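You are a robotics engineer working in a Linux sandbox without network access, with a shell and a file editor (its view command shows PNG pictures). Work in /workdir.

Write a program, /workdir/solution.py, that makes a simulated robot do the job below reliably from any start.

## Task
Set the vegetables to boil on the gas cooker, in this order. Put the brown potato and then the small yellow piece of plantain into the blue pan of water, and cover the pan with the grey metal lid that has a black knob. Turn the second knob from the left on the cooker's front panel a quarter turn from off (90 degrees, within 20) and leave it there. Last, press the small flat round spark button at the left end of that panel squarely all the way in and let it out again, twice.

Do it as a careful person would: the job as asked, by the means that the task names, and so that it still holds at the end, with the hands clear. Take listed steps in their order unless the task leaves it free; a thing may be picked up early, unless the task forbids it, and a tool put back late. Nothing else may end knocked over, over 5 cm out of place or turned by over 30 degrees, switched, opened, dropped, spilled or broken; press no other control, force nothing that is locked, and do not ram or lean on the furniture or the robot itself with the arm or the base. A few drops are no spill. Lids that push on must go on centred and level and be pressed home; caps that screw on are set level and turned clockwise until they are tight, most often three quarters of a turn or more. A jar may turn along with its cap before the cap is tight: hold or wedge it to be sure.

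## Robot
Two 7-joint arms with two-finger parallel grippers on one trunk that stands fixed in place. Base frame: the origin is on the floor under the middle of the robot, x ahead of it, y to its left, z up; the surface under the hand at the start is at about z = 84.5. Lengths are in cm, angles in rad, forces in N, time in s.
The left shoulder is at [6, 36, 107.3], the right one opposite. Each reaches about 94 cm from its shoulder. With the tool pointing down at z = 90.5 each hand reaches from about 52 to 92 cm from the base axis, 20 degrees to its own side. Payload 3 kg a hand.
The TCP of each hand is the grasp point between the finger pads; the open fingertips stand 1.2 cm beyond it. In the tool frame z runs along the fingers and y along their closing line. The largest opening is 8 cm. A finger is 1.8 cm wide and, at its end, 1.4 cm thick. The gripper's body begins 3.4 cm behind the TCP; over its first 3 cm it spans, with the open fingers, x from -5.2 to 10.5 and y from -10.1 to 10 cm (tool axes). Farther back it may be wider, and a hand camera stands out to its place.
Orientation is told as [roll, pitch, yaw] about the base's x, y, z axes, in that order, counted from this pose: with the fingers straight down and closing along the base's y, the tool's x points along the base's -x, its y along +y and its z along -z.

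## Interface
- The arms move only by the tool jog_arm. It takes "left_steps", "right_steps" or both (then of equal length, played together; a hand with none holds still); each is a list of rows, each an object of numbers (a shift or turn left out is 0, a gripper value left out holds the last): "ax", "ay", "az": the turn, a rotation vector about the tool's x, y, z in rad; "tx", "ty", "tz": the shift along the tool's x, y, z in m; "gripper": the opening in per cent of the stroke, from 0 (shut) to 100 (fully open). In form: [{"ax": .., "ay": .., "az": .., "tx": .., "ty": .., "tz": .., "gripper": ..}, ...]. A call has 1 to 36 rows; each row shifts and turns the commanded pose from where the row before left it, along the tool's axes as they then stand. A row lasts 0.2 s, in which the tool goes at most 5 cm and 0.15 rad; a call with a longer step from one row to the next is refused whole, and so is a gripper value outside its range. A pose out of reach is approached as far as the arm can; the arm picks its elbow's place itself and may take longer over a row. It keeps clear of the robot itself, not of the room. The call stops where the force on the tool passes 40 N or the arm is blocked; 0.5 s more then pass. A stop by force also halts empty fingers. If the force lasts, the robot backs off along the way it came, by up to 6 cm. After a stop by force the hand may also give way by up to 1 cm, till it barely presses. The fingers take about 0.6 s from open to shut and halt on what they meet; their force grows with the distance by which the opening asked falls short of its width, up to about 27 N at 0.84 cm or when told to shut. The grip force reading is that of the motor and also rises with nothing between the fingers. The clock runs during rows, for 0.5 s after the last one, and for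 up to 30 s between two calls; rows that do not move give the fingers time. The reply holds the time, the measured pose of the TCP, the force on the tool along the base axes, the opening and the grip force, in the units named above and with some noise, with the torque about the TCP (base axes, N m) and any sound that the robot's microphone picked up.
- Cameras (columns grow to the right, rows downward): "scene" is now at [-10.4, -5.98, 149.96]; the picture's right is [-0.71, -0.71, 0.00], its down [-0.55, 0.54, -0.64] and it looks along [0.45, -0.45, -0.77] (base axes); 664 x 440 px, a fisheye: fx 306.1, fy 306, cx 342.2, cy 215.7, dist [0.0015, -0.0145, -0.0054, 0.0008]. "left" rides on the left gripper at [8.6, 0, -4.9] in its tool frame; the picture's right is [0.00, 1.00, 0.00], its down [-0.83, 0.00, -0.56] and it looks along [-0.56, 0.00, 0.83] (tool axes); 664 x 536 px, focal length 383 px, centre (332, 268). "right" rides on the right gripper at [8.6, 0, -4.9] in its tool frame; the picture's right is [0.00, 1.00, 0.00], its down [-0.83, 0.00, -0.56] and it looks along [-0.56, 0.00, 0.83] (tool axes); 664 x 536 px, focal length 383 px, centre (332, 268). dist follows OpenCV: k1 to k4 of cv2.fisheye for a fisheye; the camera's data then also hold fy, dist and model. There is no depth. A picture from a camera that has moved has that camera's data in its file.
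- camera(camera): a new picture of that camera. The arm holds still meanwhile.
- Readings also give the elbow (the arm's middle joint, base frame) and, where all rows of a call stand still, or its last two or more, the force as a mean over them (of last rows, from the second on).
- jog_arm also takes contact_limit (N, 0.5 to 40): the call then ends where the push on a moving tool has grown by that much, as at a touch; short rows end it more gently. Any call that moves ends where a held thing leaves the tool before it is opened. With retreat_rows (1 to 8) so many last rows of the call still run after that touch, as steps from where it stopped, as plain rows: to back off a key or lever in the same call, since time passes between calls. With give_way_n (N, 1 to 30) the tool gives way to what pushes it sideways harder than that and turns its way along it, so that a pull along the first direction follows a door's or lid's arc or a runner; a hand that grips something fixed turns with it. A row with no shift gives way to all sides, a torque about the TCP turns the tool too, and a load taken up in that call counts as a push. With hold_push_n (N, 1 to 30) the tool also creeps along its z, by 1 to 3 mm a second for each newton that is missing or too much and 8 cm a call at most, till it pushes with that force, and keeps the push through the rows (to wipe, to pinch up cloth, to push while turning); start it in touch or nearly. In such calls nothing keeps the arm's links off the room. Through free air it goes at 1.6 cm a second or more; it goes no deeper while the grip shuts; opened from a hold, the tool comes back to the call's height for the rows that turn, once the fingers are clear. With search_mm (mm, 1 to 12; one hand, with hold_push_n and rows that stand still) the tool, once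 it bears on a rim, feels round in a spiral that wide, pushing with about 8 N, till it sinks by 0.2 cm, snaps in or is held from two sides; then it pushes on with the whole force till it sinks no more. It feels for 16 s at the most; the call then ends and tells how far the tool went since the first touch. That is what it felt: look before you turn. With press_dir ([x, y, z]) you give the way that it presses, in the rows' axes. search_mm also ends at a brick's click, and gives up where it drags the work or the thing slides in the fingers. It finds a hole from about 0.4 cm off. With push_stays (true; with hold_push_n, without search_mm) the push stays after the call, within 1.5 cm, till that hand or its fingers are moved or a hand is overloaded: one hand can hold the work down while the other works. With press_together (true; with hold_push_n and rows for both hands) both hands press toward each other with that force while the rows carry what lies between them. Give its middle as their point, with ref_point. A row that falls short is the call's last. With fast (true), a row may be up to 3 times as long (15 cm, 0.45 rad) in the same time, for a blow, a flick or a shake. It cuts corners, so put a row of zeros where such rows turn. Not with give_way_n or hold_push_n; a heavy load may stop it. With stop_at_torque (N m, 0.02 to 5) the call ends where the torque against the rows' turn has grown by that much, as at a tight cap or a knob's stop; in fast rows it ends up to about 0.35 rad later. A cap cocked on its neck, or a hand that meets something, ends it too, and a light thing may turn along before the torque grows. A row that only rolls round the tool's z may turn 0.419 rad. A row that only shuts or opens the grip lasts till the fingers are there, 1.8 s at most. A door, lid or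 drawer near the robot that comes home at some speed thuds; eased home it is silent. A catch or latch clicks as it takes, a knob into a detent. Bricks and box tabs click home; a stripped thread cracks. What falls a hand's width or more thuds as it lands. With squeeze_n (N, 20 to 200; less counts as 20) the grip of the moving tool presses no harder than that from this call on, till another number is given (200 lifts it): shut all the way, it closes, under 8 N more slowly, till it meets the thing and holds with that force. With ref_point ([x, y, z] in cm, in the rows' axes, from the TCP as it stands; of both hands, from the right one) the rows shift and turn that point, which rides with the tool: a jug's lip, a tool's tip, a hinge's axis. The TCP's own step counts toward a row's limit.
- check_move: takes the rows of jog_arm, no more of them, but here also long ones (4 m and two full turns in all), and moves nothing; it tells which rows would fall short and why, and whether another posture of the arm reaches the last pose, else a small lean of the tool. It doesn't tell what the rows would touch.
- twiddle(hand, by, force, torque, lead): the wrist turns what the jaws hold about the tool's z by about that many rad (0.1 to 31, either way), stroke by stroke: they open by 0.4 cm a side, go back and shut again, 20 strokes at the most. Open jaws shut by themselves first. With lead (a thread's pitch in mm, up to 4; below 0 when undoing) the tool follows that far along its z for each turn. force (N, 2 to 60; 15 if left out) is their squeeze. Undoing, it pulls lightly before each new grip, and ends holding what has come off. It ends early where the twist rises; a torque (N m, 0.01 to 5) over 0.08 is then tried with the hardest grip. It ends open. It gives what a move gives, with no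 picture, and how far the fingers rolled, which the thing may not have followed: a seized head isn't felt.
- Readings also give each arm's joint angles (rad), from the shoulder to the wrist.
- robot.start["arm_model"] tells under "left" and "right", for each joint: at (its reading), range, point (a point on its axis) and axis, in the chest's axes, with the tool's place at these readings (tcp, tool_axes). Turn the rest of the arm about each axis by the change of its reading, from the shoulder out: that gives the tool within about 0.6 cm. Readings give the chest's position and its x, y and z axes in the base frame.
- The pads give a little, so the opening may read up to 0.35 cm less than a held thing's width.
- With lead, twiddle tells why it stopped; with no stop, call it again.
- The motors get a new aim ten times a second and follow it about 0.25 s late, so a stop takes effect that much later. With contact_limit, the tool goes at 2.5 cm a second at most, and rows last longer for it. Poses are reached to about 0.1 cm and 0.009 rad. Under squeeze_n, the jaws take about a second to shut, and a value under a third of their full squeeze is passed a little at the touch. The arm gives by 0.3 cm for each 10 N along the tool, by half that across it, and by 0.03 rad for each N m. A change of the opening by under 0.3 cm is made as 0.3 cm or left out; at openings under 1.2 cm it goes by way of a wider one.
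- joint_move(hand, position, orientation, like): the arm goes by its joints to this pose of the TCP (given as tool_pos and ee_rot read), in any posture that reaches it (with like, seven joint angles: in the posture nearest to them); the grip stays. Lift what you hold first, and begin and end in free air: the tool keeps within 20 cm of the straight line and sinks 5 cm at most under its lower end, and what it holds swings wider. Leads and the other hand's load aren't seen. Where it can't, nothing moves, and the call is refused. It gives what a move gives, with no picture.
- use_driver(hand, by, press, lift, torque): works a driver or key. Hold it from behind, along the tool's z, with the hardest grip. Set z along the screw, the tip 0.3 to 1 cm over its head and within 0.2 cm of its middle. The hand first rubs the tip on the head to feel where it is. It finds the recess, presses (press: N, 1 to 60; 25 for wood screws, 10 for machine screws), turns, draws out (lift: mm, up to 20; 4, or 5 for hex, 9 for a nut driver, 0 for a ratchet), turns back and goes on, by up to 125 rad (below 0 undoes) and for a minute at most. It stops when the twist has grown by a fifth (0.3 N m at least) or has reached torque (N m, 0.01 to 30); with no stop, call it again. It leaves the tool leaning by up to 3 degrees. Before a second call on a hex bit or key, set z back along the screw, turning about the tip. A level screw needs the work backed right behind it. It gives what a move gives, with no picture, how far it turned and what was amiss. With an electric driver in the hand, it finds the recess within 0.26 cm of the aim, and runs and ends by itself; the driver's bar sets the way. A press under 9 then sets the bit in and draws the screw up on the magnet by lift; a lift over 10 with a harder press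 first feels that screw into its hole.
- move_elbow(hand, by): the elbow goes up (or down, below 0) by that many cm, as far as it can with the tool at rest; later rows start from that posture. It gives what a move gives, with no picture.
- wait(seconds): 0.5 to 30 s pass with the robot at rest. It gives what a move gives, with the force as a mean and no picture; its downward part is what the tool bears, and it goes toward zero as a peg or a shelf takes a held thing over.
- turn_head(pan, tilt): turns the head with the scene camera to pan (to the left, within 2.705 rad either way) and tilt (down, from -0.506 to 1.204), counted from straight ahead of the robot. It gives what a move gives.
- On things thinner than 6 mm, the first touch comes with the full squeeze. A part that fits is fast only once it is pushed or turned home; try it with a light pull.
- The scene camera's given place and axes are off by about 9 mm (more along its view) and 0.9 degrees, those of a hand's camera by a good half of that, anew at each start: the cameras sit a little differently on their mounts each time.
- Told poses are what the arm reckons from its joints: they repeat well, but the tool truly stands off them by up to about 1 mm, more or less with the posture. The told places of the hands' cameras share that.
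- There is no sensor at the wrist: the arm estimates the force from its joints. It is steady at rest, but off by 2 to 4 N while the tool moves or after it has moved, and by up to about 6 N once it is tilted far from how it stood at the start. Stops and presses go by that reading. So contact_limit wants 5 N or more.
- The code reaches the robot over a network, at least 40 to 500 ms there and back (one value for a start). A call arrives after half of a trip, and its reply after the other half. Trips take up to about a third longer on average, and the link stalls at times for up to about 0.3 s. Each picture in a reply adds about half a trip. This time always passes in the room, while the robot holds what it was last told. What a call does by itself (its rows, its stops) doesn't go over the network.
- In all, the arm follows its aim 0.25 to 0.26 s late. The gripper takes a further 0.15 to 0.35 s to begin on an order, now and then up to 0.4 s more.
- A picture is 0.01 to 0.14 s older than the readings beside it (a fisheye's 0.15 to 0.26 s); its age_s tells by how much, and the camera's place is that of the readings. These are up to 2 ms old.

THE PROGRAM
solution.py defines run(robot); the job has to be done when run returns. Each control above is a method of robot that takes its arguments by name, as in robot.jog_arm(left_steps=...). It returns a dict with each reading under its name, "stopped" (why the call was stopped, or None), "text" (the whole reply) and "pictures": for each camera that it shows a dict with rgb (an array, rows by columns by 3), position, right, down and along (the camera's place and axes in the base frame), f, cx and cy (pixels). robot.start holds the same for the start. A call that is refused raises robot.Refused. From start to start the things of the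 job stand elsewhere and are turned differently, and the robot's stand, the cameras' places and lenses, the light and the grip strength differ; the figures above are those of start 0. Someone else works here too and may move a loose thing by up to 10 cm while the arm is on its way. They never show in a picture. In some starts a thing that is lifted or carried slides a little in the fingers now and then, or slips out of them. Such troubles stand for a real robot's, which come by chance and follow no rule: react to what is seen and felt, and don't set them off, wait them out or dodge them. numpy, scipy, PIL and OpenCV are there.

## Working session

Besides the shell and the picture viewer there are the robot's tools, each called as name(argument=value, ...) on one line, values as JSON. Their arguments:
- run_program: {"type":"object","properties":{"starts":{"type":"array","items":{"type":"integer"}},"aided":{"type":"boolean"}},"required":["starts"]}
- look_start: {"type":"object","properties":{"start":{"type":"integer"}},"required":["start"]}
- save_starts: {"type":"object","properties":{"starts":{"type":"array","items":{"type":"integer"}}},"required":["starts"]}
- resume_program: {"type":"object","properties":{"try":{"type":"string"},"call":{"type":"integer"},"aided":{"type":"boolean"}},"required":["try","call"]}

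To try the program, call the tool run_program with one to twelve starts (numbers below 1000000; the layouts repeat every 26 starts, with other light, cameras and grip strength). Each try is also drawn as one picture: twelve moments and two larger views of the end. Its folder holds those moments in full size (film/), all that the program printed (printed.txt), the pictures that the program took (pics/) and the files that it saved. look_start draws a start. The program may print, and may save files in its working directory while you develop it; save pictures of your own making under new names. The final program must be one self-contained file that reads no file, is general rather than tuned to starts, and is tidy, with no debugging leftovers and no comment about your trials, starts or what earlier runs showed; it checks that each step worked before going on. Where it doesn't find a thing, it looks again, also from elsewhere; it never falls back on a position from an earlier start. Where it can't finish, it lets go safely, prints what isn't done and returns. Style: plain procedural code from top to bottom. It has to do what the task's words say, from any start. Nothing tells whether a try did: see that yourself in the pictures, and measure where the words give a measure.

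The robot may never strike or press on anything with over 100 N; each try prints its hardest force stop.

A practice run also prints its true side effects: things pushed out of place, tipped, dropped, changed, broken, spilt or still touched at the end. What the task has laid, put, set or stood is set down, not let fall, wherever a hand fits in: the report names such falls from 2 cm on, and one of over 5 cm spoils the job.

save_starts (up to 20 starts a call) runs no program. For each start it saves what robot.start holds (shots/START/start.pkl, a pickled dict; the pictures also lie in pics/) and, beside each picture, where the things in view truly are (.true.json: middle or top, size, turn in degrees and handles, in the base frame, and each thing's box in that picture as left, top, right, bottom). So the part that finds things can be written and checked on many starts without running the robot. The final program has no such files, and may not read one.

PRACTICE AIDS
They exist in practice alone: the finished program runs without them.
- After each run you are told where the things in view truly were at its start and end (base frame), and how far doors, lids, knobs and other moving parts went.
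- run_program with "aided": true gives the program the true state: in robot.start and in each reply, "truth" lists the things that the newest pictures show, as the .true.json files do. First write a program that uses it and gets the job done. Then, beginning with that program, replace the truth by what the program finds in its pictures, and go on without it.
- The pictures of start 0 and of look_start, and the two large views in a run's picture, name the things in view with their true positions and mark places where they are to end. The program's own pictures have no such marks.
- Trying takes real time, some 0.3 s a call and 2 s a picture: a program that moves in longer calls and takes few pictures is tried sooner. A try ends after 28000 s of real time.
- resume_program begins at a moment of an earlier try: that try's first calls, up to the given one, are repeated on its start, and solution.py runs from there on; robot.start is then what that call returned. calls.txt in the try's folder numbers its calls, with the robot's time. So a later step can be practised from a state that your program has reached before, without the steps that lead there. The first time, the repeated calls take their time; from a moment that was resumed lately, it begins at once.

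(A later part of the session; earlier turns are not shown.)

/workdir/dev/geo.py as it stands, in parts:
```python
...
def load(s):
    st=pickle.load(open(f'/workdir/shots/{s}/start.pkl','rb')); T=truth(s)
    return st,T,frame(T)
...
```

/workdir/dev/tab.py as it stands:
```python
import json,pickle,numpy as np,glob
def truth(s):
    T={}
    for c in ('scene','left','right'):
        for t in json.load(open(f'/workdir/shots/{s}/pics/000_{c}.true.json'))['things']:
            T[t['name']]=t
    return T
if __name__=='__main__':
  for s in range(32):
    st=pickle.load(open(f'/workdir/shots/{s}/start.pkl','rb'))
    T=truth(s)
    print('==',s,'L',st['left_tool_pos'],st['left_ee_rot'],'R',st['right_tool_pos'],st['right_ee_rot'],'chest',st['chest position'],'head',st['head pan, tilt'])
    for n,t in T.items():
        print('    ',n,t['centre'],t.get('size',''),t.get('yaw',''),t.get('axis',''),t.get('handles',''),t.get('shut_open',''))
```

```bash
cd /workdir/dev/src; cat f_truth.py g_job.py z_debug.py
```

```text
CAMERA_PLACE = np.array([8.6, 0.0, -4.9]); _al = unit(np.array([-0.5623, 0, 0.8269]))
CAMERA_AXES = np.stack([[0, 1, 0], np.cross(_al, [0, 1, 0]), _al], 1)
HEAD = np.array([-14.0, 0, 153]); PAN_RADIUS = 6.85; LID_KNOB_RISE = 4.1
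WIDTH = {"potato": 5.6, "plantain": 3.7, "lid": 3.2}; APPROACH_GAP = {"potato": 8.0, "plantain": 6.0, "lid": 5.5}
SEARCH_POINTS = [(10, 36, 90), (30, 36, 90), (18, 6, 92), (40, 6, 90), (20, -17, 90), (40, -17, 90)]
FULL = {"potato": "potato", "plantain": "fried plantain piece", "pan": "milk pan", "lid": "pot lid"}
def snap(world, camera):
    r = world["robot"].camera(camera=camera); p = r["pictures"][camera]; p["T"] = {t["name"]: t for t in r["truth"]}; return p
def true_place(world, T, name):
    t = T.get(FULL[name])
    if t is None: return None
    c = np.array(t["centre"])
    if name == "pan": return at_height(c - 7 * heading(np.radians(t["yaw"])), PAN_RIM)
    return c + 1.8 * UP * (name == "lid")
def glimpses(world, picture, name):
    p = true_place(world, picture["T"], name)
    return [] if p is None else [p + np.r_[world["random"].normal(size=2), 0]]
def sight(world, picture, name, place):
    p = true_place(world, picture["T"], name)
    return None if p is None else dict(place=p, t=picture["T"][FULL[name]])
def measure(world, name, sightings):
    t = sightings[-1]["t"]
    return dict(place=sightings[-1]["place"], narrow=np.radians(t.get("yaw", 0) + (115 if t["tilt"] < 10 else 95)))
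def plantain_in_hand(world, hand):
    p = true_place(world, snap(world, hand)["T"], "plantain")
    return p is not None and np.linalg.norm(p - tool_pose(world, hand)[0]) < 3
def look_at_pan(world, picture):
    p = true_place(world, picture["T"], "pan")
    if p is not None: world["things"]["pan"] = dict(place=p, handle=heading(np.radians(picture["T"]["milk pan"]["yaw"])))
    return p is not None
def look_into_pan(world, picture, name):
    p = true_place(world, picture["T"], name)
    if p is None or not in_pan(world, p): return False
    world["in pan"][name] = dict(place=p); return True
def read_panel(world, picture):
    t = picture["T"].get("front left ring knob"); return t and np.radians(t["now"])
def button_shift(world, picture): return np.zeros(3)
def set_up(world):
    T = {t["name"]: t for t in world["robot"].start["truth"]}; k = T["front left ring knob"]
    world["origin"] = at_height(k["centre"], 0); world["axes"] = turn(UP * np.round(np.arctan2(k["axis"][1], k["axis"][0]) / 0.0872665) * 0.0872665)
    look_at_pan(world, {"T": T})
    for hand in HANDS: park(world, hand)
    picture = face(world, to_base(world, (20, 20, 90)))
    for name in ("potato", "plantain", "lid"):
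        for place in glimpses(world, picture, name)[:1]: world["things"][name] = dict(place=place, narrow=None)
# ---------------------------------------------------------------- finding things

def in_pan(world, place):
    return apart(place, world["things"]["pan"]["place"]) < PAN_RADIUS - 0.5 and place[2] < PAN_RIM


def face(world, point):
    """Turns the head to a point and takes a picture."""
    offset = point - HEAD
    note(world, world["robot"].turn_head(pan=float(np.arctan2(offset[1], offset[0])),
                                         tilt=float(np.arctan2(-offset[2], np.hypot(*offset[:2])))))
    return snap(world, "scene")


def search(world, name):
    """Yields places where a thing seems to be: first from the head, then from a hand over the worktops."""
    for hand in set(HANDS) - world["parked"]:
        park(world, hand)
    for point in ((20, 20, 90), (20, 45, 90), (25, -10, 90)):
        yield from glimpses(world, face(world, to_base(world, point)), name)[:2]
    for point in SEARCH_POINTS:
        way = reach(world, [dict(way, poses=way["poses"][2:]) for way in top_views(world, to_base(world, point), HANDS)])
        if way:
            yield from glimpses(world, snap(world, way["hand"]), name)[:1]


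def inspect(world, name, place, hands):
    """Measures a thing from three sides above its supposed place; tells whether it is there."""
    for _ in range(4):
        way = reach(world, top_views(world, place, hands)) or reach(world, top_views(world, place, HANDS))
        if not way:
            return False
        sightings = []
        for pose in way["poses"]:
            jog(world, way["hand"], [pose], step=4.0)
            seen = sight(world, snap(world, way["hand"]), name, place)
            if seen is None:
                break
            sightings.append(seen)
            if apart(seen["place"], place) > 3.5:
                break
        thing = measure(world, name, sightings) if len(sightings) == 3 else None
        if thing:
            world["things"][name] = thing
            return True
        if not sightings:
            return False
        place = sightings[-1]["place"]
    return False


def locate(world, name, choose_hands):
    """Looks for a thing where it was last seen and then everywhere else, and measures it."""
    last = [world["things"][name]["place"]] if name in world["things"] else []
    for place in itertools.chain(last, search(world, name)):
        world["things"][name] = dict(place=place, narrow=None)
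        if inspect(world, name, place, choose_hands(world, name)):
            return
        del world["things"][name]
    raise RuntimeError(f"the {name} was not found")


# ---------------------------------------------------------------- the vegetables

def vegetable_ways(world, name):
    """Grips of a vegetable, each with the added cost of reaching into the pan with that hand."""
    ways = []
    for hand in HANDS:
        drops = ranked_ways(world, pan_drops(world, name, [hand]), opening=WIDTH[name], ignore=("pan", name, "other arm"))
        if drops:
            ways += [dict(way, cost=way["cost"] + drops[0]["cost"]) for way in vegetable_grips(world, name, [hand])]
    return ways


def vegetable_hands(world, name):
    ranked = ranked_ways(world, vegetable_ways(world, name), opening=APPROACH_GAP[name], ignore=(name, "other arm"))
    return [ranked[0]["hand"]] if ranked else HANDS


def holds(world, hand, name):
    if name == "plantain":
        return world["readings"][hand + "_grip_force"] > 1.0 and plantain_in_hand(world, hand)
    return finger_gap(world, hand) > 0.6 * WIDTH[name]


def close_gently(world, hand):
    """Closes on the soft plantain in small steps till it is just held."""
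    for opening in np.arange(WIDTH["plantain"] - 0.35, 1.9, -0.31):
        set_fingers(world, hand, opening)
        if note(world, world["robot"].wait(seconds=0.5))[hand + "_grip_force"] > 2.5:
            return


def still_there(world, hand, name):
    """Whether a last look from the hand shows the thing where it was measured."""
    place = world["things"][name]["place"]
    seen = sight(world, snap(world, hand), name, place)
    if seen is not None and apart(seen["place"], place) < 1.2:
        return True
    if seen is not None:
        world["things"][name]["place"] = seen["place"]
    return False


def withdraw(world, hand, name, pose):
    """Opens the fingers and takes them back to a pose clear of the thing."""
    set_fingers(world, hand, APPROACH_GAP[name])
    jog(world, hand, [pose])
    set_fingers(world, hand, OPEN)


def pick_up(world, name):
    """Takes a measured vegetable and lifts it; gives the hand that holds it, or None."""
    way = reach(world, vegetable_ways(world, name), opening=APPROACH_GAP[name], ignore=(name,))
    if not way:
        return None
    hand, (above, grip, lifted) = way["hand"], way["poses"]
    if not still_there(world, hand, name):
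        return None
    set_fingers(world, hand, APPROACH_GAP[name])
    if not (jog(world, hand, [backed(grip, 5)]) or jog(world, hand, [grip], step=0.4, contact_limit=9)):
        if name == "plantain":
            close_gently(world, hand)
        else:
            set_fingers(world, hand, 0)
        jog(world, hand, [shifted(grip, 1.0 * UP)], step=0.5)
        if holds(world, hand, name) and not jog(world, hand, [lifted], step=1.5) and holds(world, hand, name):
            world["held"] = (hand, name)
            return hand
    withdraw(world, hand, name, above)
    return None


def lower_into_pan(world, hand, name):
    """Carries the held vegetable into the pan and lets it go there; tells whether it is seen in the pan."""
    for _ in range(4):
        aimed = world["things"]["pan"]["place"]
        way = reach(world, pan_drops(world, name, [hand]), opening=finger_gap(world, hand),
                    load=SHAPES[name][0][0], ignore=("pan",))
        if not holds(world, hand, name):
            world["held"] = None
            set_fingers(world, hand, OPEN)
            return False
        if not way:
            continue
        if not look_at_pan(world, snap(world, hand)):
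            find_pan(world)
            continue
        shift = world["things"]["pan"]["place"] - aimed
        if np.linalg.norm(shift) > 2.0:
            continue
        over, low = (shifted(pose, shift) for pose in way["poses"])
        jog(world, hand, [over, (at_height(low[0], PAN_RIM + 3.5), low[1])])
        jog(world, hand, [low], step=0.4, contact_limit=7)
        if tool_pose(world, hand)[0][2] > PAN_RIM - 1.0 and holds(world, hand, name):
            jog(world, hand, [over])
            continue
        set_fingers(world, hand, max(finger_gap(world, hand), WIDTH[name]) + 0.8)
        world["held"] = None
        jog(world, hand, [over], step=2.0)
        set_fingers(world, hand, OPEN)
        return look_into_pan(world, snap(world, hand), name)
    raise RuntimeError(f"the {name} could not be brought into the pan")


def put_in_pan(world, name):
    for _ in range(8):
        locate(world, name, vegetable_hands)
        if in_pan(world, world["things"][name]["place"]):
            world["in pan"][name] = world["things"].pop(name)
            return
        hand = pick_up(world, name)
        if hand:
            del world["things"][name]
            if lower_into_pan(world, hand, name):
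                return
    raise RuntimeError(f"the {name} could not be taken")


# ---------------------------------------------------------------- the lid

def lid_hands(world, name):
    ranked = ranked_ways(world, lid_ways(world, HANDS), opening=APPROACH_GAP[name], ignore=(name, "other arm"))
    return [ranked[0]["hand"]] if ranked else HANDS


def lid_is_on(world, place):
    return apart(place, world["things"]["pan"]["place"]) < 1.0 and abs(place[2] - PAN_RIM - LID_KNOB_RISE) < 1.0


def move_lid(world):
    """Takes the measured lid by its knob and sets it on the pan; tells whether it is seen there."""
    way = reach(world, lid_ways(world, HANDS), opening=APPROACH_GAP["lid"], ignore=("lid",))
    if not way or not still_there(world, way["hand"], "lid"):
        return False
    hand, (above, grip, raised, free, high, over, low, clear) = way["hand"], way["poses"]
    set_fingers(world, hand, APPROACH_GAP["lid"])
    if jog(world, hand, [backed(grip, 3)]) or jog(world, hand, [grip], step=0.4, contact_limit=9):
        withdraw(world, hand, "lid", above)
        return False
    set_fingers(world, hand, 0)
    for pose, step in ((raised, 0.6), (free, 1.5), (high, 2.0), (over, 2.5)):
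        if holds(world, hand, "lid"):
            world["held"] = (hand, "lid")
            jog(world, hand, [pose], step=step)
    if not holds(world, hand, "lid"):
        world["held"] = None
        world["things"]["lid"]["place"] = at_height(tool_pose(world, hand)[0], GRATE_TOP + LID_KNOB_RISE)
        withdraw(world, hand, "lid", (at_height(tool_pose(world, hand)[0], high[0][2]), high[1]))
        return False
    jog(world, hand, [shifted(low, -0.5 * UP)], step=0.2, contact_limit=6)
    world["held"] = None
    withdraw(world, hand, "lid", clear)
    place = world["things"]["pan"]["place"] + LID_KNOB_RISE * UP
    world["things"]["lid"]["place"] = place
    return True


def cover_pan(world):
    for _ in range(7):
        locate(world, "lid", lid_hands)
        if lid_is_on(world, world["things"]["lid"]["place"]):
            return
        move_lid(world)
    raise RuntimeError("the lid could not be set on the pan")


# ---------------------------------------------------------------- the panel

def view_panel(world, hands):
    """Measures the panel from close by and gives the second knob's angle, clockwise from off."""
    for v in (6, 3, 9, 0):
        views = [panel_views(world, to_base(world, KNOB + [0, v, 0]), choice) for choice in (hands, HANDS)]
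        way = reach(world, views[0]) or reach(world, views[1])
        angle = read_panel(world, snap(world, way["hand"])) if way else None
        if angle is not None:
            return angle
    raise RuntimeError("the cooker's knobs were not found")


def turn_knob(world):
    ranked = ranked_ways(world, knob_ways(world, HANDS, 0.0, np.pi / 2), opening=None, ignore=("other arm",))
    hands = [ranked[0]["hand"]] if ranked else HANDS
    for _ in range(5):
        angle = view_panel(world, hands)
        if abs(angle - np.pi / 2) < np.radians(9):
            return
        way = reach(world, knob_ways(world, HANDS, angle, np.pi / 2 - angle), opening=None)
        if not way:
            continue
        hand, (before, grip, half, turned, after) = way["hand"], way["poses"]
        set_fingers(world, hand, 2.6)
        if not jog(world, hand, [grip], step=0.3, contact_limit=9) and set_fingers(world, hand, 0) > 0.5:
            jog(world, hand, [half, turned], step_turn=0.1, stop_at_torque=1.5)
        set_fingers(world, hand, 2.6)
        jog(world, hand, [backed(tool_pose(world, hand), 2.8)], step=1.5)
        set_fingers(world, hand, OPEN)
    raise RuntimeError("the knob could not be set to a quarter turn")


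def press_once(world, hand, near):
    """Pushes the button till it clicks and bottoms, and lets it out; tells whether it clicked."""
    inward = world["axes"] @ PANEL_IN
    jog(world, hand, [near], step=1.0)
    clicked = False
    for force in (14, 22, 30):
        reply = note(world, world["robot"].jog_arm(**{hand + "_steps": [{"tz": 0.0}] * 3}, hold_push_n=force,
                                                   press_dir=(inward @ tool_pose(world, hand)[1]).tolist()))
        clicked = "heard: click" in reply["text"]
        if clicked or reply["stopped"]:
            break
    jog(world, hand, [shifted(near, -0.5 * inward)], step=1.0)
    return clicked


def press_button(world):
    presses = 0
    for _ in range(4):
        way = reach(world, button_ways(world, HANDS), opening=None)
        if way:
            hand, (before, pressed) = way["hand"], way["poses"]
            shift = button_shift(world, snap(world, hand))
            set_fingers(world, hand, 0)
            near = shifted(pressed, shift - 0.9 * world["axes"] @ PANEL_IN)
            while presses < 2 and press_once(world, hand, near):
                presses += 1
            jog(world, hand, [before])
            set_fingers(world, hand, OPEN)
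            if presses == 2:
                return
        view_panel(world, HANDS)
    raise RuntimeError(f"the button clicked {presses} times out of two")


# ---------------------------------------------------------------- the job

def let_go(world):
    """Sets down what is still held and takes the hands out of the way."""
    for hand in set(HANDS) - world["parked"]:
        set_fingers(world, hand, OPEN)
        park(world, hand)


def run(robot):
    world = {"robot": robot, "readings": robot.start, "random": np.random.default_rng(0),
             "things": {}, "in pan": {}, "parked": set(), "held": None}
    steps = [("finding the cooker", set_up, ()),
             ("potato into the pan", put_in_pan, ("potato",)),
             ("plantain into the pan", put_in_pan, ("plantain",)),
             ("lid on the pan", cover_pan, ()),
             ("knob a quarter turn", turn_knob, ()),
             ("spark button twice", press_button, ())]
    for index, (_, step, arguments) in enumerate(steps):
        try:
            step(world, *arguments)
        except (RuntimeError, robot.Refused) as problem:
            print(f"Stopped: {problem}. Not done: {', '.join(title for title, _, _ in steps[index:])}.")
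            break
    else:
        print("All steps are done.")
    let_go(world)


import pickle, sys, time, traceback
_plain_run = run
_DEBUG = {"shots": [], "log": None, "world": None, "skip": set()}
def _say(*a):
    if _DEBUG["log"] is None: _DEBUG["log"] = open("log.txt", "w")
    print(*a, file=_DEBUG["log"], flush=True)
def _stack():
    return ">".join(f.name for f in traceback.extract_stack() if f.filename.endswith("solution.py") and not f.name.startswith(("_", "<")) and f.name not in ("run", "call", "traced"))
class _Spy:
    def __init__(self, robot): self._r = robot; self.start = robot.start; self.Refused = robot.Refused; self.n = 0
    def __getattr__(self, name):
        def call(**k):
            w = _DEBUG["world"]
            try: r = getattr(self._r, name)(**k)
            except self.Refused as e: _say("  REFUSED", name, _stack(), e); raise
            self.n += 1
            if name == "camera":
                c = k["camera"]; p = r["pictures"][c]
                state = {x: w.get(x) for x in ("origin", "axes", "mounts")}; state["things"] = {n: dict(t) for n, t in w["things"].items()}
                _DEBUG["shots"].append(dict(n=self.n, tag=_stack(), hand=c, pic={x: y for x, y in p.items() if x != "rgb"}, png=cv2.imencode(".png", p["rgb"])[1], truth=r.get("truth"), state=state,
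                                            r={x: y for x, y in w["readings"].items() if x not in ("pictures", "truth", "text")}))
                _say(self.n, "pic", len(_DEBUG["shots"]) - 1, c, _stack())
            else:
                h = k.get("hand") or ("left" if "left_steps" in k else "right")
                heard = [l for l in r["text"].split("\n") if l.startswith("heard")]
                tcp = np.round(to_cooker(w, np.array(r[h + "_tool_pos"])), 1).tolist() if "origin" in w else r[h + "_tool_pos"]
                _say(self.n, "t%.0f" % r["time"], name[:5], h[0], _stack().split(">", 1)[-1], tcp, "w", r[h + "_gripper_width"], r[h + "_grip_force"], "F", r[h + "_contact_force"], *heard, "STOP " + r["stopped"][:110] if r["stopped"] else "")
            return r
        return call
def _trace(name):
    f = globals()[name]
    def traced(*a, **k):
        t = time.process_time(); out = f(*a, **k); w = _DEBUG["world"]
        def short(x):
            if isinstance(x, dict): return {n: short(v) for n, v in x.items() if n in ("hand", "cost", "total", "place", "narrow", "score", "misfit")}
            if isinstance(x, list): return [short(v) for v in x]
            if isinstance(x, np.ndarray) and x.shape == (3,) and x[2] > 50: return np.round(to_cooker(w, x), 2).tolist()
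            if isinstance(x, np.ndarray): return np.round(x, 2).tolist()
            return round(float(x), 2) if isinstance(x, float) else x
        _say("   =", name, *[x for x in a if isinstance(x, str)], "->", short(out), "cpu %.1f" % (time.process_time() - t)); return out
    globals()[name] = traced
for _n in "reach park measure glimpses sight still_there look_at_pan look_into_pan read_panel button_shift plantain_in_hand".split():
    if _n in globals(): _trace(_n)
_plain_set_up = set_up
def set_up(world):
    _DEBUG["world"] = world; _plain_set_up(world); _say("   = origin", world["origin"], np.degrees(np.arctan2(world["axes"][1, 0], world["axes"][0, 0])))
def run(robot):
    try: _plain_run(_Spy(robot))
    finally:
        start = {k: v for k, v in robot.start.items()}
        pickle.dump(dict(shots=_DEBUG["shots"], start=start), open("data.pkl", "wb"))
```

```bash
cd /workdir; ls runs | tail -20; ls runs/010_start16; grep -n -i "plantain\|close_gently\|lower_into" runs/010_start16/log.txt | cut -c1-260 | head -70
```

```text
002_start1
004_start3
005_start6
006_start6
007_start12
007_start18
007_start6
008_start24
008_start6
008_start7
009_start24
010_start0
010_start13
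010_start16
calls.txt
data.pkl
film
film.png
log.txt
pics
printed.txt
solution.py
10:   = glimpses plantain -> [[11.84, 38.2, 89.9]] cpu 0.0
40:25 t35 jog_a l lower_into_pan>reach>jog [16.8, 7.2, 102.6] w 5.61 26.4 F [-1.6, 2.1, -0.4] 
41:26 t37 joint l lower_into_pan>reach>travel [16.6, 7.1, 102.0] w 5.61 26.0 F [-1.7, 0.9, -1.3] 
42:27 t38 joint l lower_into_pan>reach>travel [16.5, 7.0, 101.8] w 5.49 23.3 F [0.1, 1.1, -1.0] 
43:28 t40 joint l lower_into_pan>reach>travel [16.4, 7.0, 101.8] w 5.49 23.6 F [-2.0, 1.3, -1.4] 
44:29 t42 joint l lower_into_pan>reach>travel [16.5, 7.1, 102.1] w 5.49 22.9 F [-3.0, 0.6, -0.5] 
45:30 t43 joint l lower_into_pan>reach>travel [16.8, 7.3, 102.6] w 5.49 22.4 F [-0.2, 1.5, -1.1] 
47:31 pic 5 left put_in_pan>lower_into_pan>snap
49:32 t44 jog_a l lower_into_pan>jog [16.8, 7.3, 99.7] w 5.47 22.5 F [-0.8, 1.9, -0.8] 
50:33 t48 jog_a l lower_into_pan>jog [16.7, 7.3, 93.9] w 5.47 22.3 F [-2.0, 1.6, -0.1] 
51:34 t49 jog_a l lower_into_pan>set_fingers [16.8, 7.3, 93.9] w 6.44 0.1 F [-0.9, 2.8, 1.0] 
52:35 t51 jog_a l lower_into_pan>jog [16.7, 7.3, 102.6] w 6.47 0.1 F [-0.6, 1.1, 1.5] 
53:36 t52 jog_a l lower_into_pan>set_fingers [16.7, 7.3, 102.6] w 7.97 0.0 F [-0.7, 0.7, 1.3] 
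54:37 pic 6 left put_in_pan>lower_into_pan>snap
61:   = sight plantain -> {'place': [11.2, 38.1, 89.9]} cpu 0.0
64:   = sight plantain -> {'place': [11.2, 38.1, 89.9]} cpu 0.0
67:   = sight plantain -> {'place': [11.2, 38.1, 89.9]} cpu 0.0
68:   = measure plantain -> {'place': [11.2, 38.1, 89.9], 'narrow': 2.11} cpu 0.0
73:   = sight plantain -> {'place': [11.2, 38.1, 89.9]} cpu 0.0
74:   = still_there left plantain -> True cpu 0.0
78:52 t71 jog_a l pick_up>close_gently>set_fingers [11.2, 38.1, 90.9] w 3.37 25.7 F [-1.1, 1.7, 0.4] 
79:53 t72 wait r pick_up>close_gently [-47.7, 3.1, 111.5] w 7.99 0.0 F [-1.8, -1.3, -0.5] 
80:54 t73 jog_a l pick_up>close_gently>set_fingers [11.2, 38.1, 90.9] w 3.11 2.3 F [-1.0, 1.8, 0.1] 
81:55 t74 wait r pick_up>close_gently [-47.7, 3.1, 111.5] w 7.99 0.2 F [-1.6, -1.1, -0.7] 
82:56 t76 jog_a l pick_up>close_gently>set_fingers [11.2, 38.1, 90.9] w 2.94 9.4 F [-1.1, 1.8, 0.2] 
83:57 t77 wait r pick_up>close_gently [-47.7, 3.1, 111.5] w 7.99 0.1 F [-1.7, -1.4, -0.7] 
85:59 pic 11 left put_in_pan>pick_up>holds>plantain_in_hand>snap
86:   = plantain_in_hand left -> True cpu 0.0
88:61 pic 12 left put_in_pan>pick_up>holds>plantain_in_hand>snap
89:   = plantain_in_hand left -> True cpu 0.0
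90:62 t82 jog_a l lower_into_pan>reach>jog [16.4, 8.5, 102.5] w 2.94 8.6 F [-2.2, 1.1, 0.6] 
92:63 pic 13 left put_in_pan>lower_into_pan>holds>plantain_in_hand>snap
93:   = plantain_in_hand left -> True cpu 0.0
94:64 pic 14 left put_in_pan>lower_into_pan>snap
96:65 t84 jog_a l lower_into_pan>jog [16.4, 8.6, 99.6] w 2.94 9.4 F [-0.9, 2.7, 0.6] 
97:66 t87 jog_a l lower_into_pan>jog [16.3, 8.6, 93.9] w 2.94 8.9 F [-2.4, 1.0, 0.3] 
98:67 t89 jog_a l lower_into_pan>set_fingers [16.3, 8.6, 94.0] w 4.45 0.1 F [-0.4, -1.0, 2.3] 
99:68 t90 jog_a l lower_into_pan>jog [16.3, 8.6, 102.5] w 4.54 0.1 F [-1.6, 1.7, -1.4] 
100:69 t91 jog_a l lower_into_pan>set_fingers [16.3, 8.6, 102.5] w 7.99 0.2 F [-1.6, 1.7, -1.1] 
101:70 pic 15 left put_in_pan>lower_into_pan>snap
102:   = look_into_pan plantain -> True cpu 0.0
```

```bash
cd /workdir; grep -n -i "close_gently" runs/010_start0/log.txt runs/010_start13/log.txt | cut -c1-260; echo; sed -n 1,200p runs/010_start13/log.txt | grep -n -i "pick_up\|lower_into" | cut -c1-260 | head -40; cat dev/geo.py; cat dev/t6.py
```

```text
runs/010_start0/log.txt:80:54 t80 jog_a r pick_up>close_gently>set_fingers [3.6, 40.7, 90.9] w 3.53 3.2 F [-0.2, -0.2, 0.3] 
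runs/010_start0/log.txt:81:55 t81 wait r pick_up>close_gently [3.6, 40.7, 90.9] w 3.53 2.9 F [-0.2, -0.3, 0.0] 

29:17 t24 joint r pick_up>reach>travel [27.6, 34.1, 93.6] w 8.02 0.1 F [-3.4, 2.1, -1.8] 
30:18 t25 joint r pick_up>reach>travel [29.2, 37.2, 97.2] w 8.02 0.1 F [-1.7, 1.7, -1.7] 
32:19 pic 4 right put_in_pan>pick_up>still_there>snap
35:20 t26 jog_a r pick_up>set_fingers [29.1, 37.3, 97.3] w 8.02 0.0 F [-2.3, 1.4, -3.3] 
36:21 t27 jog_a r pick_up>jog [32.4, 37.3, 94.8] w 8.02 0.0 F [-1.5, 0.7, -1.4] 
37:22 t30 jog_a r pick_up>jog [36.4, 37.3, 92.1] w 8.02 0.0 F [-3.1, 0.3, 1.8] 
38:23 t32 jog_a r pick_up>set_fingers [36.4, 37.3, 92.2] w 5.43 26.8 F [-1.7, 0.8, 2.4] 
39:24 t33 jog_a r pick_up>jog [36.5, 37.2, 92.8] w 5.43 27.0 F [-2.0, 2.2, -3.7] 
40:25 t35 jog_a r pick_up>jog [33.3, 36.5, 98.0] w 5.43 26.5 F [-2.4, 2.0, -4.8] 
41:26 t39 jog_a r lower_into_pan>reach>jog [19.2, 9.7, 102.5] w 0.0 21.5 F [0.8, 1.6, -1.0] STOP stopped in row 15 (right hand): the held thing left the tool; the commanded pose is now the measured one
42:27 t40 jog_a r lower_into_pan>reach>jog [17.8, 4.5, 102.6] w 0.0 21.2 F [1.7, 2.3, -0.9] heard: thud 
44:28 t42 jog_a r lower_into_pan>set_fingers [17.8, 4.4, 102.6] w 8.02 0.0 F [-0.1, 2.6, -0.7] 
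import json,pickle,numpy as np,cv2,sys
sys.path.insert(0,'/workdir/dev')
from tab import truth
def Rz(a):
    c,s=np.cos(a),np.sin(a); return np.array([[c,-s,0],[s,c,0],[0,0,1.]])
def frame(T):
    k=T['front left ring knob']; a=k['axis']
    yaw=np.round(np.arctan2(a[1],a[0])/np.radians(5))*np.radians(5)
    return np.array([k['centre'][0],k['centre'][1],0.]),Rz(yaw)
def load(s):
    st=pickle.load(open(f'/workdir/shots/{s}/start.pkl','rb')); T=truth(s)
    return st,T,frame(T)
def project(p,P):
    d=np.asarray(P,float)-p['position']
    x,y,z=d@p['right'],d@p['down'],d@p['along']
    if p.get('model')=='fisheye':
        r=np.hypot(x,y)+1e-9; t=np.arctan2(r,z); k=p['dist']
        td=t*(1+k[0]*t**2+k[1]*t**4+k[2]*t**6+k[3]*t**8)
        td=np.where(t>1.3,1e3,td)
        return np.stack([p['cx']+p['f']*td*x/r,p['cy']+p['fy']*td*y/r],-1)
    z=np.where(z<1e-3,1e-3,z)
    return np.stack([p['cx']+p['f']*x/z,p['cy']+p['f']*y/z],-1)
def ray(p,uv):
    uv=np.asarray(uv,float)
    x=(uv[...,0]-p['cx'])/p['f'];y=(uv[...,1]-p['cy'])/p.get('fy',p['f'])
    if p.get('model')=='fisheye':
        td=np.hypot(x,y)+1e-9;t=td.copy();k=p['dist']
        for _ in range(20): t=td/(1+k[0]*t**2+k[1]*t**4+k[2]*t**6+k[3]*t**8)
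        x,y,z=np.sin(t)*x/td,np.sin(t)*y/td,np.cos(t)
    else: z=np.ones_like(x)
    d=x[...,None]*p['right']+y[...,None]*p['down']+z[...,None]*p['along']
    return d/np.linalg.norm(d,axis=-1,keepdims=True)
def ortho(p,fr,z,ur,vr,res):
    o,R=fr
    U,V=np.meshgrid(np.arange(ur[1],ur[0],-res),np.arange(vr[1],vr[0],-res),indexing='ij')
    P=np.stack([U,V,np.full_like(U,z)],-1)@R.T+o
    uv=project(p,P).astype(np.float32)
    return cv2.remap(np.ascontiguousarray(p['rgb'][...,::-1]),uv[...,0],uv[...,1],cv2.INTER_LINEAR)
def grid(im,ur,vr,res,step=10):
    im=im.copy()
    for u in range(int(np.ceil(ur[0]/step))*step,int(ur[1]),step):
        r=int((ur[1]-u)/res); cv2.line(im,(0,r),(im.shape[1],r),(0,255,0),1); cv2.putText(im,str(u),(2,r-2),0,0.45,(0,255,255),1)
    for v in range(int(np.ceil(vr[0]/step))*step,int(vr[1]),step):
        c=int((vr[1]-v)/res); cv2.line(im,(c,0),(c,im.shape[0]),(0,255,0),1); cv2.putText(im,str(v),(c+2,12),0,0.45,(0,255,255),1)
    return im
def pic(path):
    p=json.load(open(path[:-4]+'.json'))
    for k in ('position','right','down','along','dist'):
        if k in p: p[k]=np.array(p[k],float)
    p['rgb']=cv2.imread(path)[...,::-1].copy(); return p
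from ba import *
from scipy.ndimage import map_coordinates, gaussian_filter, gaussian_filter1d
def toolpic(x,f=382.8):
    al=unit(np.array([-0.5623,0,0.8269]))
    return corrected(dict(position=np.array([8.6,0,-4.9]),right=np.array([0,1.,0]),down=np.cross(al,[0,1,0]),along=al,f=f,cx=332.,cy=268.),x)
def lines(g):
    y1,x1,y2,z2=g[:4]; t=np.linspace(0,1,40)[:,None]; P=[];T=[]
    for s in (-1,1):
        for a,b in (((x1,y1+g[4]*0.7,0.65),(x1,y1-g[4]*0.7,-0.65)),((0.65,y2+g[5]*0.65,z2),(-0.55,y2-g[5]*0.55,z2))):
            a,b=np.array(a)*[1,s,1],np.array(b)*[1,s,1]
            P.append(a+t*(b-a)); T.append(np.tile(unit(b-a)*s,(40,1)))
    return np.vstack(P),np.vstack(T)
def samp(im,uv): return map_coordinates(im,[uv[...,1]-0.5,uv[...,0]-0.5],order=1,cval=np.nan)
def normals(p,P,T):
    uv=project(p,P); d=unit(project(p,P+0.01*T)-uv); return uv,np.stack([d[...,1],-d[...,0]],-1)
def detect(rgb,g,x=None):
    im=gaussian_filter(rgb.astype(np.float32).mean(2),0.7); P,T=lines(g)
    if x is None:
        G=np.stack(np.meshgrid(np.arange(-1.2,1.21,.08),np.arange(-1.2,1.21,.08),np.arange(-2,2.01,.1)),-1).reshape(-1,3)
        p=toolpic(np.zeros(6)); A=np.stack([p['right'],p['down'],p['along']],1)
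        uv,n=normals(p,P[::8]-(G@A.T)[:,None],T[::8])
        sc=np.nan_to_num(np.clip(samp(im,uv+4*n)-samp(im,uv-4*n),-50,80),nan=30).mean(1)
        x=np.r_[G[sc.argmax()],0,0,0]
    for reach in (8,3):
        uv,n=normals(toolpic(x),P,T); s=np.arange(-reach,reach+.01,0.25)
        pr=samp(im,uv[:,None]+s[:,None]*n[:,None]); d=np.nan_to_num(np.gradient(pr,axis=1)); d=gaussian_filter1d(d,2,axis=1)
        k=d.argmax(1); ok=(d.max(1)>3)&np.isfinite(pr).all(1)&(k>0)&(k<len(s)-1); kk=np.clip(k,1,len(s)-2); i=np.arange(len(k))
        off=s[kk]+0.25*0.5*(d[i,kk-1]-d[i,kk+1])/(d[i,kk-1]-2*d[i,kk]+d[i,kk+1]-1e-9)
        E=uv+off[:,None]*n
        f=lambda x,g=g: np.r_[resid(x,g,E,ok)/0.4,x/SIG]
        r=least_squares(f,x,loss='soft_l1'); x=r.x
    return x,E,ok
SIG=np.array([.3,.3,.6,.6,.6,.6])
def resid(x,g,E,ok):
    uv,n=normals(toolpic(x),*lines(g)); return dot(E-uv,n)[ok]
if __name__=='__main__':
    ims=[load(s)[0]['pictures'][h]['rgb'] for s in range(32) for h in HANDS]
    g=np.array([5.0,0.88,4.87,-0.75,0,0]); cal=pickle.load(open('cal6.pkl','rb'))
    X=[None]*64
    for it in range(4):
        D=[detect(im,g,x) for im,x in zip(ims,X)]; X=np.array([d[0] for d in D])
        # joint step: eliminate the per-picture poses
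        H=np.zeros((6,6));b=np.zeros(6)
        for x,E,ok in D:
            f=lambda v: np.r_[resid(v[:6],v[6:],E,ok)/0.4,v[:6]/SIG]
            v=np.r_[x,g]; r=f(v); J=np.stack([(f(v+1e-5*e)-r)/1e-5 for e in np.eye(12)],1); w=1/np.sqrt(1+np.r_[r[:-6],np.zeros(6)]**2)**.5
            J*=w[:,None]; r=r*w; Pj=np.eye(len(r))-J[:,:6]@np.linalg.pinv(J[:,:6]); H+=J[:,6:].T@Pj@J[:,6:]; b+=J[:,6:].T@Pj@r
        print(g,'mean',X.mean(0),'sd',X.std(0),'rms',np.round(np.percentile([resid(x,g,E,ok).std() for x,E,ok in D],[50,90,100]),2),min(ok.sum() for _,_,ok in D))
        g=g-np.linalg.solve(H+np.diag([0,0,0,0,1e9,1e9]),b)
    print(X[12],cal['left']);print(X[13],cal['right']); np.save('fing.npy',X)
```

```bash
cd /workdir; sed -n 70,84p runs/010_start16/log.txt | cut -c1-220; sed -n 48,60p runs/010_start16/calls.txt | cut -c1-200; cd dev; python -c "
from geo import *
for s in range(26):
    T=truth(s); t=T.get('fried plantain piece'); 
    if t and s<8: print(s,t)
"; grep -n close_gently -A1 ../runs/010_start13/log.txt | cut -c1-200
```

```text
47 t64 joint l pick_up>reach>travel [11.2, 38.1, 99.9] w 7.97 0.0 F [-1.0, 0.8, 0.4] 
   = reach -> {'hand': 'left', 'cost': 7.62, 'total': 8.85} cpu 0.3
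48 pic 10 left put_in_pan>pick_up>still_there>snap
   = sight plantain -> {'place': [11.2, 38.1, 89.9]} cpu 0.0
   = still_there left plantain -> True cpu 0.0
49 t66 jog_a l pick_up>set_fingers [11.2, 38.1, 99.9] w 5.96 0.0 F [-1.0, 0.7, 0.6] 
50 t67 jog_a l pick_up>jog [11.2, 38.1, 95.9] w 5.96 0.0 F [-1.8, 2.0, 0.3] 
51 t70 jog_a l pick_up>jog [11.2, 38.1, 90.9] w 5.96 0.0 F [-1.7, 0.6, 1.7] 
52 t71 jog_a l pick_up>close_gently>set_fingers [11.2, 38.1, 90.9] w 3.37 25.7 F [-1.1, 1.7, 0.4] 
53 t72 wait r pick_up>close_gently [-47.7, 3.1, 111.5] w 7.99 0.0 F [-1.8, -1.3, -0.5] 
54 t73 jog_a l pick_up>close_gently>set_fingers [11.2, 38.1, 90.9] w 3.11 2.3 F [-1.0, 1.8, 0.1] 
55 t74 wait r pick_up>close_gently [-47.7, 3.1, 111.5] w 7.99 0.2 F [-1.6, -1.1, -0.7] 
56 t76 jog_a l pick_up>close_gently>set_fingers [11.2, 38.1, 90.9] w 2.94 9.4 F [-1.1, 1.8, 0.2] 
57 t77 wait r pick_up>close_gently [-47.7, 3.1, 111.5] w 7.99 0.1 F [-1.7, -1.4, -0.7] 
58 t78 jog_a l pick_up>jog [11.2, 38.0, 91.9] w 2.94 8.9 F [-2.2, 1.0, -0.4] 
48 64.4 s camera
49 65.6 s jog_arm
50 66.6 s jog_arm
51 69.8 s jog_arm
52 70.9 s jog_arm
53 72.0 s wait
54 73.2 s jog_arm
55 74.3 s wait
56 76.1 s jog_arm
57 77.1 s wait
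58 78.3 s jog_arm
59 78.3 s camera
60 79.8 s jog_arm
0 {'name': 'fried plantain piece', 'centre': [63.0, -17.7, 89.9], 'size': [3.7, 3.7, 2.8], 'yaw': -49.0, 'tilt': 0, 'foot_top_z': [88.5, 91.3], 'box': [485, 304, 518, 335]}
1 {'name': 'fried plantain piece', 'centre': [69.7, -61.5, 89.9], 'size': [3.7, 3.7, 2.8], 'yaw': 71.0, 'tilt': 0, 'foot_top_z': [88.5, 91.3], 'box': [407, 438, 433, 465]}
2 {'name': 'fried plantain piece', 'centre': [76.7, 25.4, 89.9], 'size': [3.7, 3.7, 2.8], 'yaw': -135.0, 'tilt': 0, 'foot_top_z': [88.5, 91.3]}
3 {'name': 'fried plantain piece', 'centre': [62.9, 20.9, 89.9], 'size': [3.7, 3.7, 2.8], 'yaw': -66.0, 'tilt': 0, 'foot_top_z': [88.5, 91.3]}
4 {'name': 'fried plantain piece', 'centre': [67.0, 14.1, 89.9], 'size': [3.7, 3.7, 2.8], 'yaw': -70.0, 'tilt': 0, 'foot_top_z': [88.5, 91.3]}
5 {'name': 'fried plantain piece', 'centre': [72.7, 9.9, 89.9], 'size': [3.7, 3.7, 2.8], 'yaw': 122.0, 'tilt': 0, 'foot_top_z': [88.5, 91.3], 'box': [617, 340, 661, 375]}
6 {'name': 'fried plantain piece', 'centre': [63.7, 20.8, 89.9], 'size': [3.7, 3.7, 2.8], 'yaw': 45.0, 'tilt': 0, 'foot_top_z': [88.5, 91.3]}
7 {'name': 'fried plantain piece', 'centre': [65.0, 31.8, 89.9], 'size': [3.7, 3.7, 2.8], 'yaw': -109.0, 'tilt': 0, 'foot_top_z': [88.5, 91.3]}
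```

```bash
cd /workdir/dev; python -c "
import pickle,cv2,numpy as np
d=pickle.load(open('../runs/010_start16/data.pkl','rb'))
ims=[]
for i in (10,11,12,15):
    s=d['shots'][i]; im=cv2.imdecode(s['png'],1)[...,::-1].copy(); ims.append(im)
    print(i,s['tag'],[t for t in s['truth'] if 'plantain' in t['name']])
cv2.imwrite('../view/a.png',np.vstack([np.hstack(ims[:2]),np.hstack(ims[2:])]))
"
```

```text
10 put_in_pan>pick_up>still_there>snap [{'name': 'fried plantain piece', 'centre': [74.7, 24.4, 89.9], 'size': [3.7, 3.7, 2.8], 'yaw': 6.0, 'tilt': 0, 'foot_top_z': [88.5, 91.3]}]
11 put_in_pan>pick_up>holds>plantain_in_hand>snap [{'name': 'fried plantain piece', 'centre': [74.7, 24.3, 91.0], 'size': [3.7, 3.7, 2.8], 'yaw': 6.0, 'tilt': 0, 'foot_top_z': [89.5, 92.4]}]
12 put_in_pan>pick_up>holds>plantain_in_hand>snap [{'name': 'fried plantain piece', 'centre': [74.7, 24.4, 95.9], 'size': [3.7, 3.7, 2.8], 'yaw': 6.0, 'tilt': 1, 'foot_top_z': [94.5, 97.4]}]
15 put_in_pan>lower_into_pan>snap [{'name': 'fried plantain piece', 'centre': [78.2, -3.8, 89.8], 'size': [3.7, 3.7, 2.8], 'yaw': 49.0, 'tilt': 98, 'foot_top_z': [87.1, 92.5]}]
```

View /workdir/view/a.png

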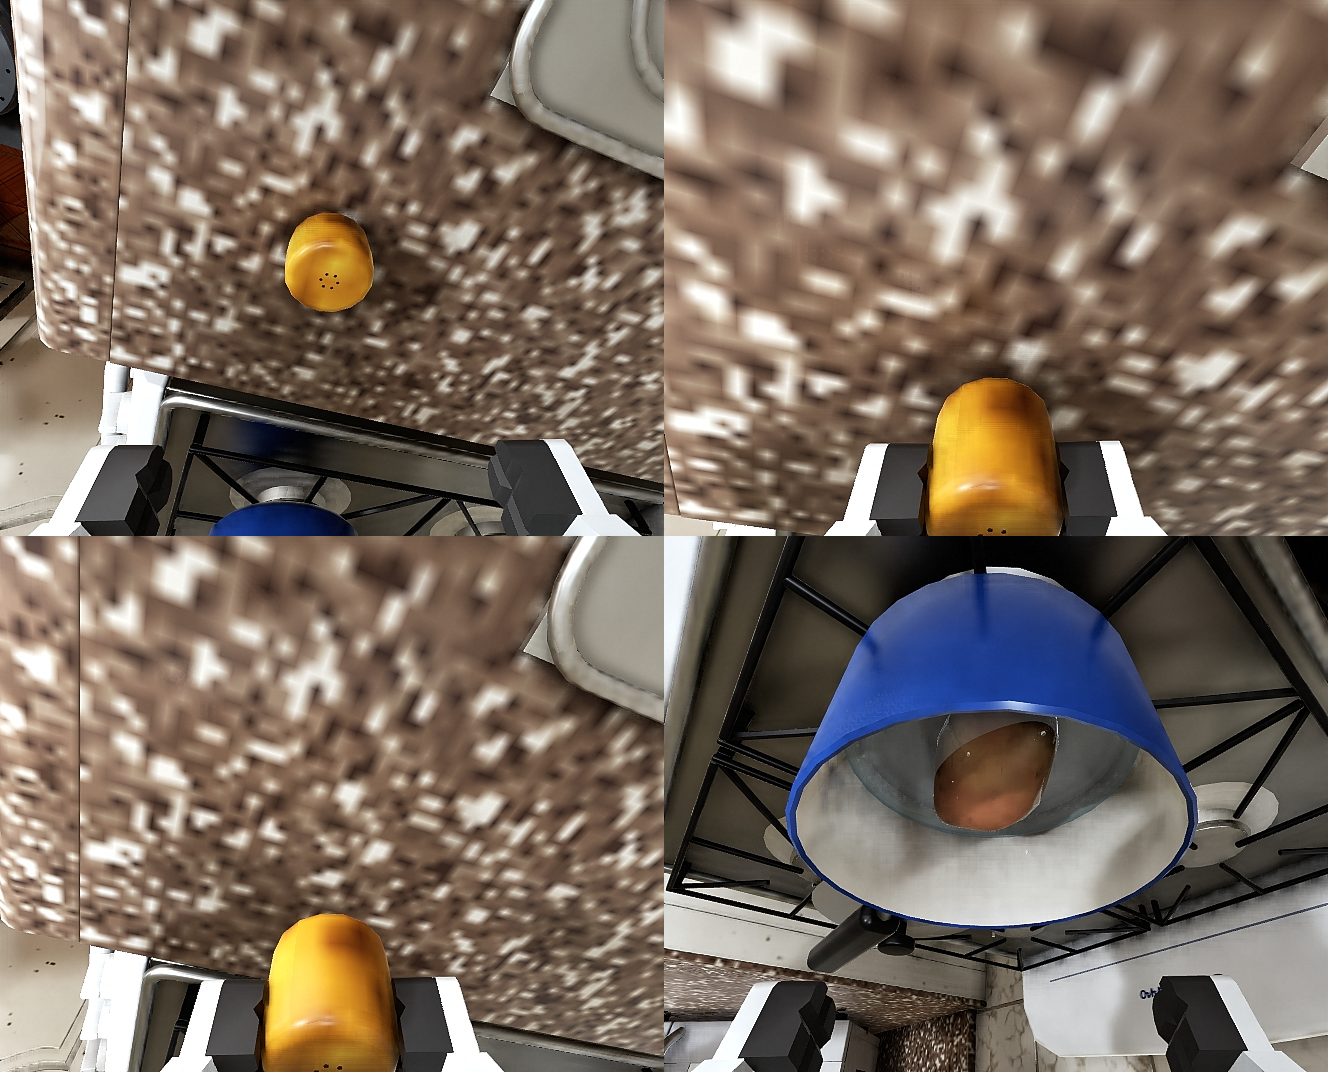

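```bash
cd /workdir; cat > solution.py <<'E'
import numpy as np
def run(robot):
    def show(tag, r):
        print(tag, r["time"], r["left_gripper_width"], r["left_grip_force"])
    for w in (4.3, 3.95, 3.6, 3.28):
        show(w, robot.jog_arm(left_steps=[{"gripper": w / 8 * 100}]))
        show("  wait", robot.wait(seconds=0.5))
    show("wait", robot.wait(seconds=2))
    r = robot.jog_arm(left_steps=[{"tz": -0.005}] * 2 + [{"tz": -0.02}] * 2); show("lift", r)
    r = robot.jog_arm(left_steps=[{"tx": 0.04}] * 2 + [{"tx": -0.04}] * 2); show("shake", r)
    r = robot.jog_arm(left_steps=[{"tz": 0.02}] * 2 + [{"tz": 0.005}] * 2); show("down", r)
    show("open", robot.jog_arm(left_steps=[{"gripper": 70}]))
    robot.jog_arm(left_steps=[{"tz": -0.02}] * 4)
E
```

```text
(no output)
```

resume_program(try="010_start16", call=51, aided=true)

```text
start 16: the program ran to its end; ended at 88 s after 14 calls; force stops 0; side effects: none; picture: runs/011_start16/film.png
truly, at the start (base frame, cm): potato middle [95.9, 27.9, 91.2], turned -65.0 degrees; milk pan middle [82.0, -14.4, 91.9], turned -90.0 degrees; fried plantain piece middle [74.7, 24.4, 89.9], turned 6.0 degrees; pot lid middle [89.5, -31.0, 89.9], turned -90.0 degrees; front left ring knob middle [63.5, -13.7, 79.8], turned to 0.0 degrees (shut 0.0, open 150.0); spark button middle [64.3, 1.6, 79.6], slid to -0.0 (shut 0.0, open 0.3); back right ring knob middle [63.5, -29.7, 79.8], turned to 0.0 degrees (shut 0.0, open 150.0); front right ring knob middle [63.5, -21.7, 79.8], turned to 0.0 degrees (shut 0.0, open 150.0); oven knob middle [63.5, -38.2, 79.8], turned to 0.0 degrees (shut 0.0, open 190.0)
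truly, at the end (base frame, cm): potato middle [82.2, -8.4, 90.5], turned 120.0 degrees; milk pan middle [82.0, -14.4, 91.9], turned -88.0 degrees; fried plantain piece middle [74.6, 24.4, 89.9], turned 6.0 degrees; back left ring knob middle [63.5, -5.7, 79.8], turned to 0.0 degrees (shut 0.0, open 150.0); pan support middle [93.5, -7.4, 86.1], turned -90.0 degrees; dish soap tub middle [116.2, 25.5, 91.8], turned -128.0 degrees
truly, parts that move: front left ring knob turns from 0 (shut) to 150 (open) degrees: 0 at the start, 0 to 0 on the way, 0 at the end; spark button slides from 0 (shut) to 3 (open) mm: -0 at the start, -0 to -0 on the way, -0 at the end; back right ring knob turns from 0 (shut) to 150 (open) degrees: 0 at the start, 0 to 0 on the way, 0 at the end; front right ring knob turns from 0 (shut) to 150 (open) degrees: 0 at the start, 0 to 0 on the way, 0 at the end; oven knob turns from 0 (shut) to 190 (open) degrees: 0 at the start, 0 to 0 on the way, 0 at the end; hot tap turns from 0 (shut) to 120 (open) degrees: 0 at the start, 0 to 0 on the way, 0 at the end; tap spout turns from -50 (shut) to 50 (open) degrees: -42 at the start, -42 to -42 on the way, -42 at the end; back left ring knob turns from 0 (shut) to 150 (open) degrees: 0 at the start, 0 to 0 on the way, 0 at the end
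4.3 70.7 4.27 0.0
  wait 71.8 4.27 0.0
3.95 73.0 3.98 0.1
  wait 74.1 3.98 0.1
3.6 75.4 3.63 1.7
  wait 76.4 3.63 1.4
3.28 78.2 3.44 5.1
  wait 79.3 3.39 7.2
wait 81.8 3.39 7.4
lift 83.2 3.39 7.5
shake 84.6 3.39 7.7
down 85.9 3.39 7.4
open 86.9 5.59 0.0
```

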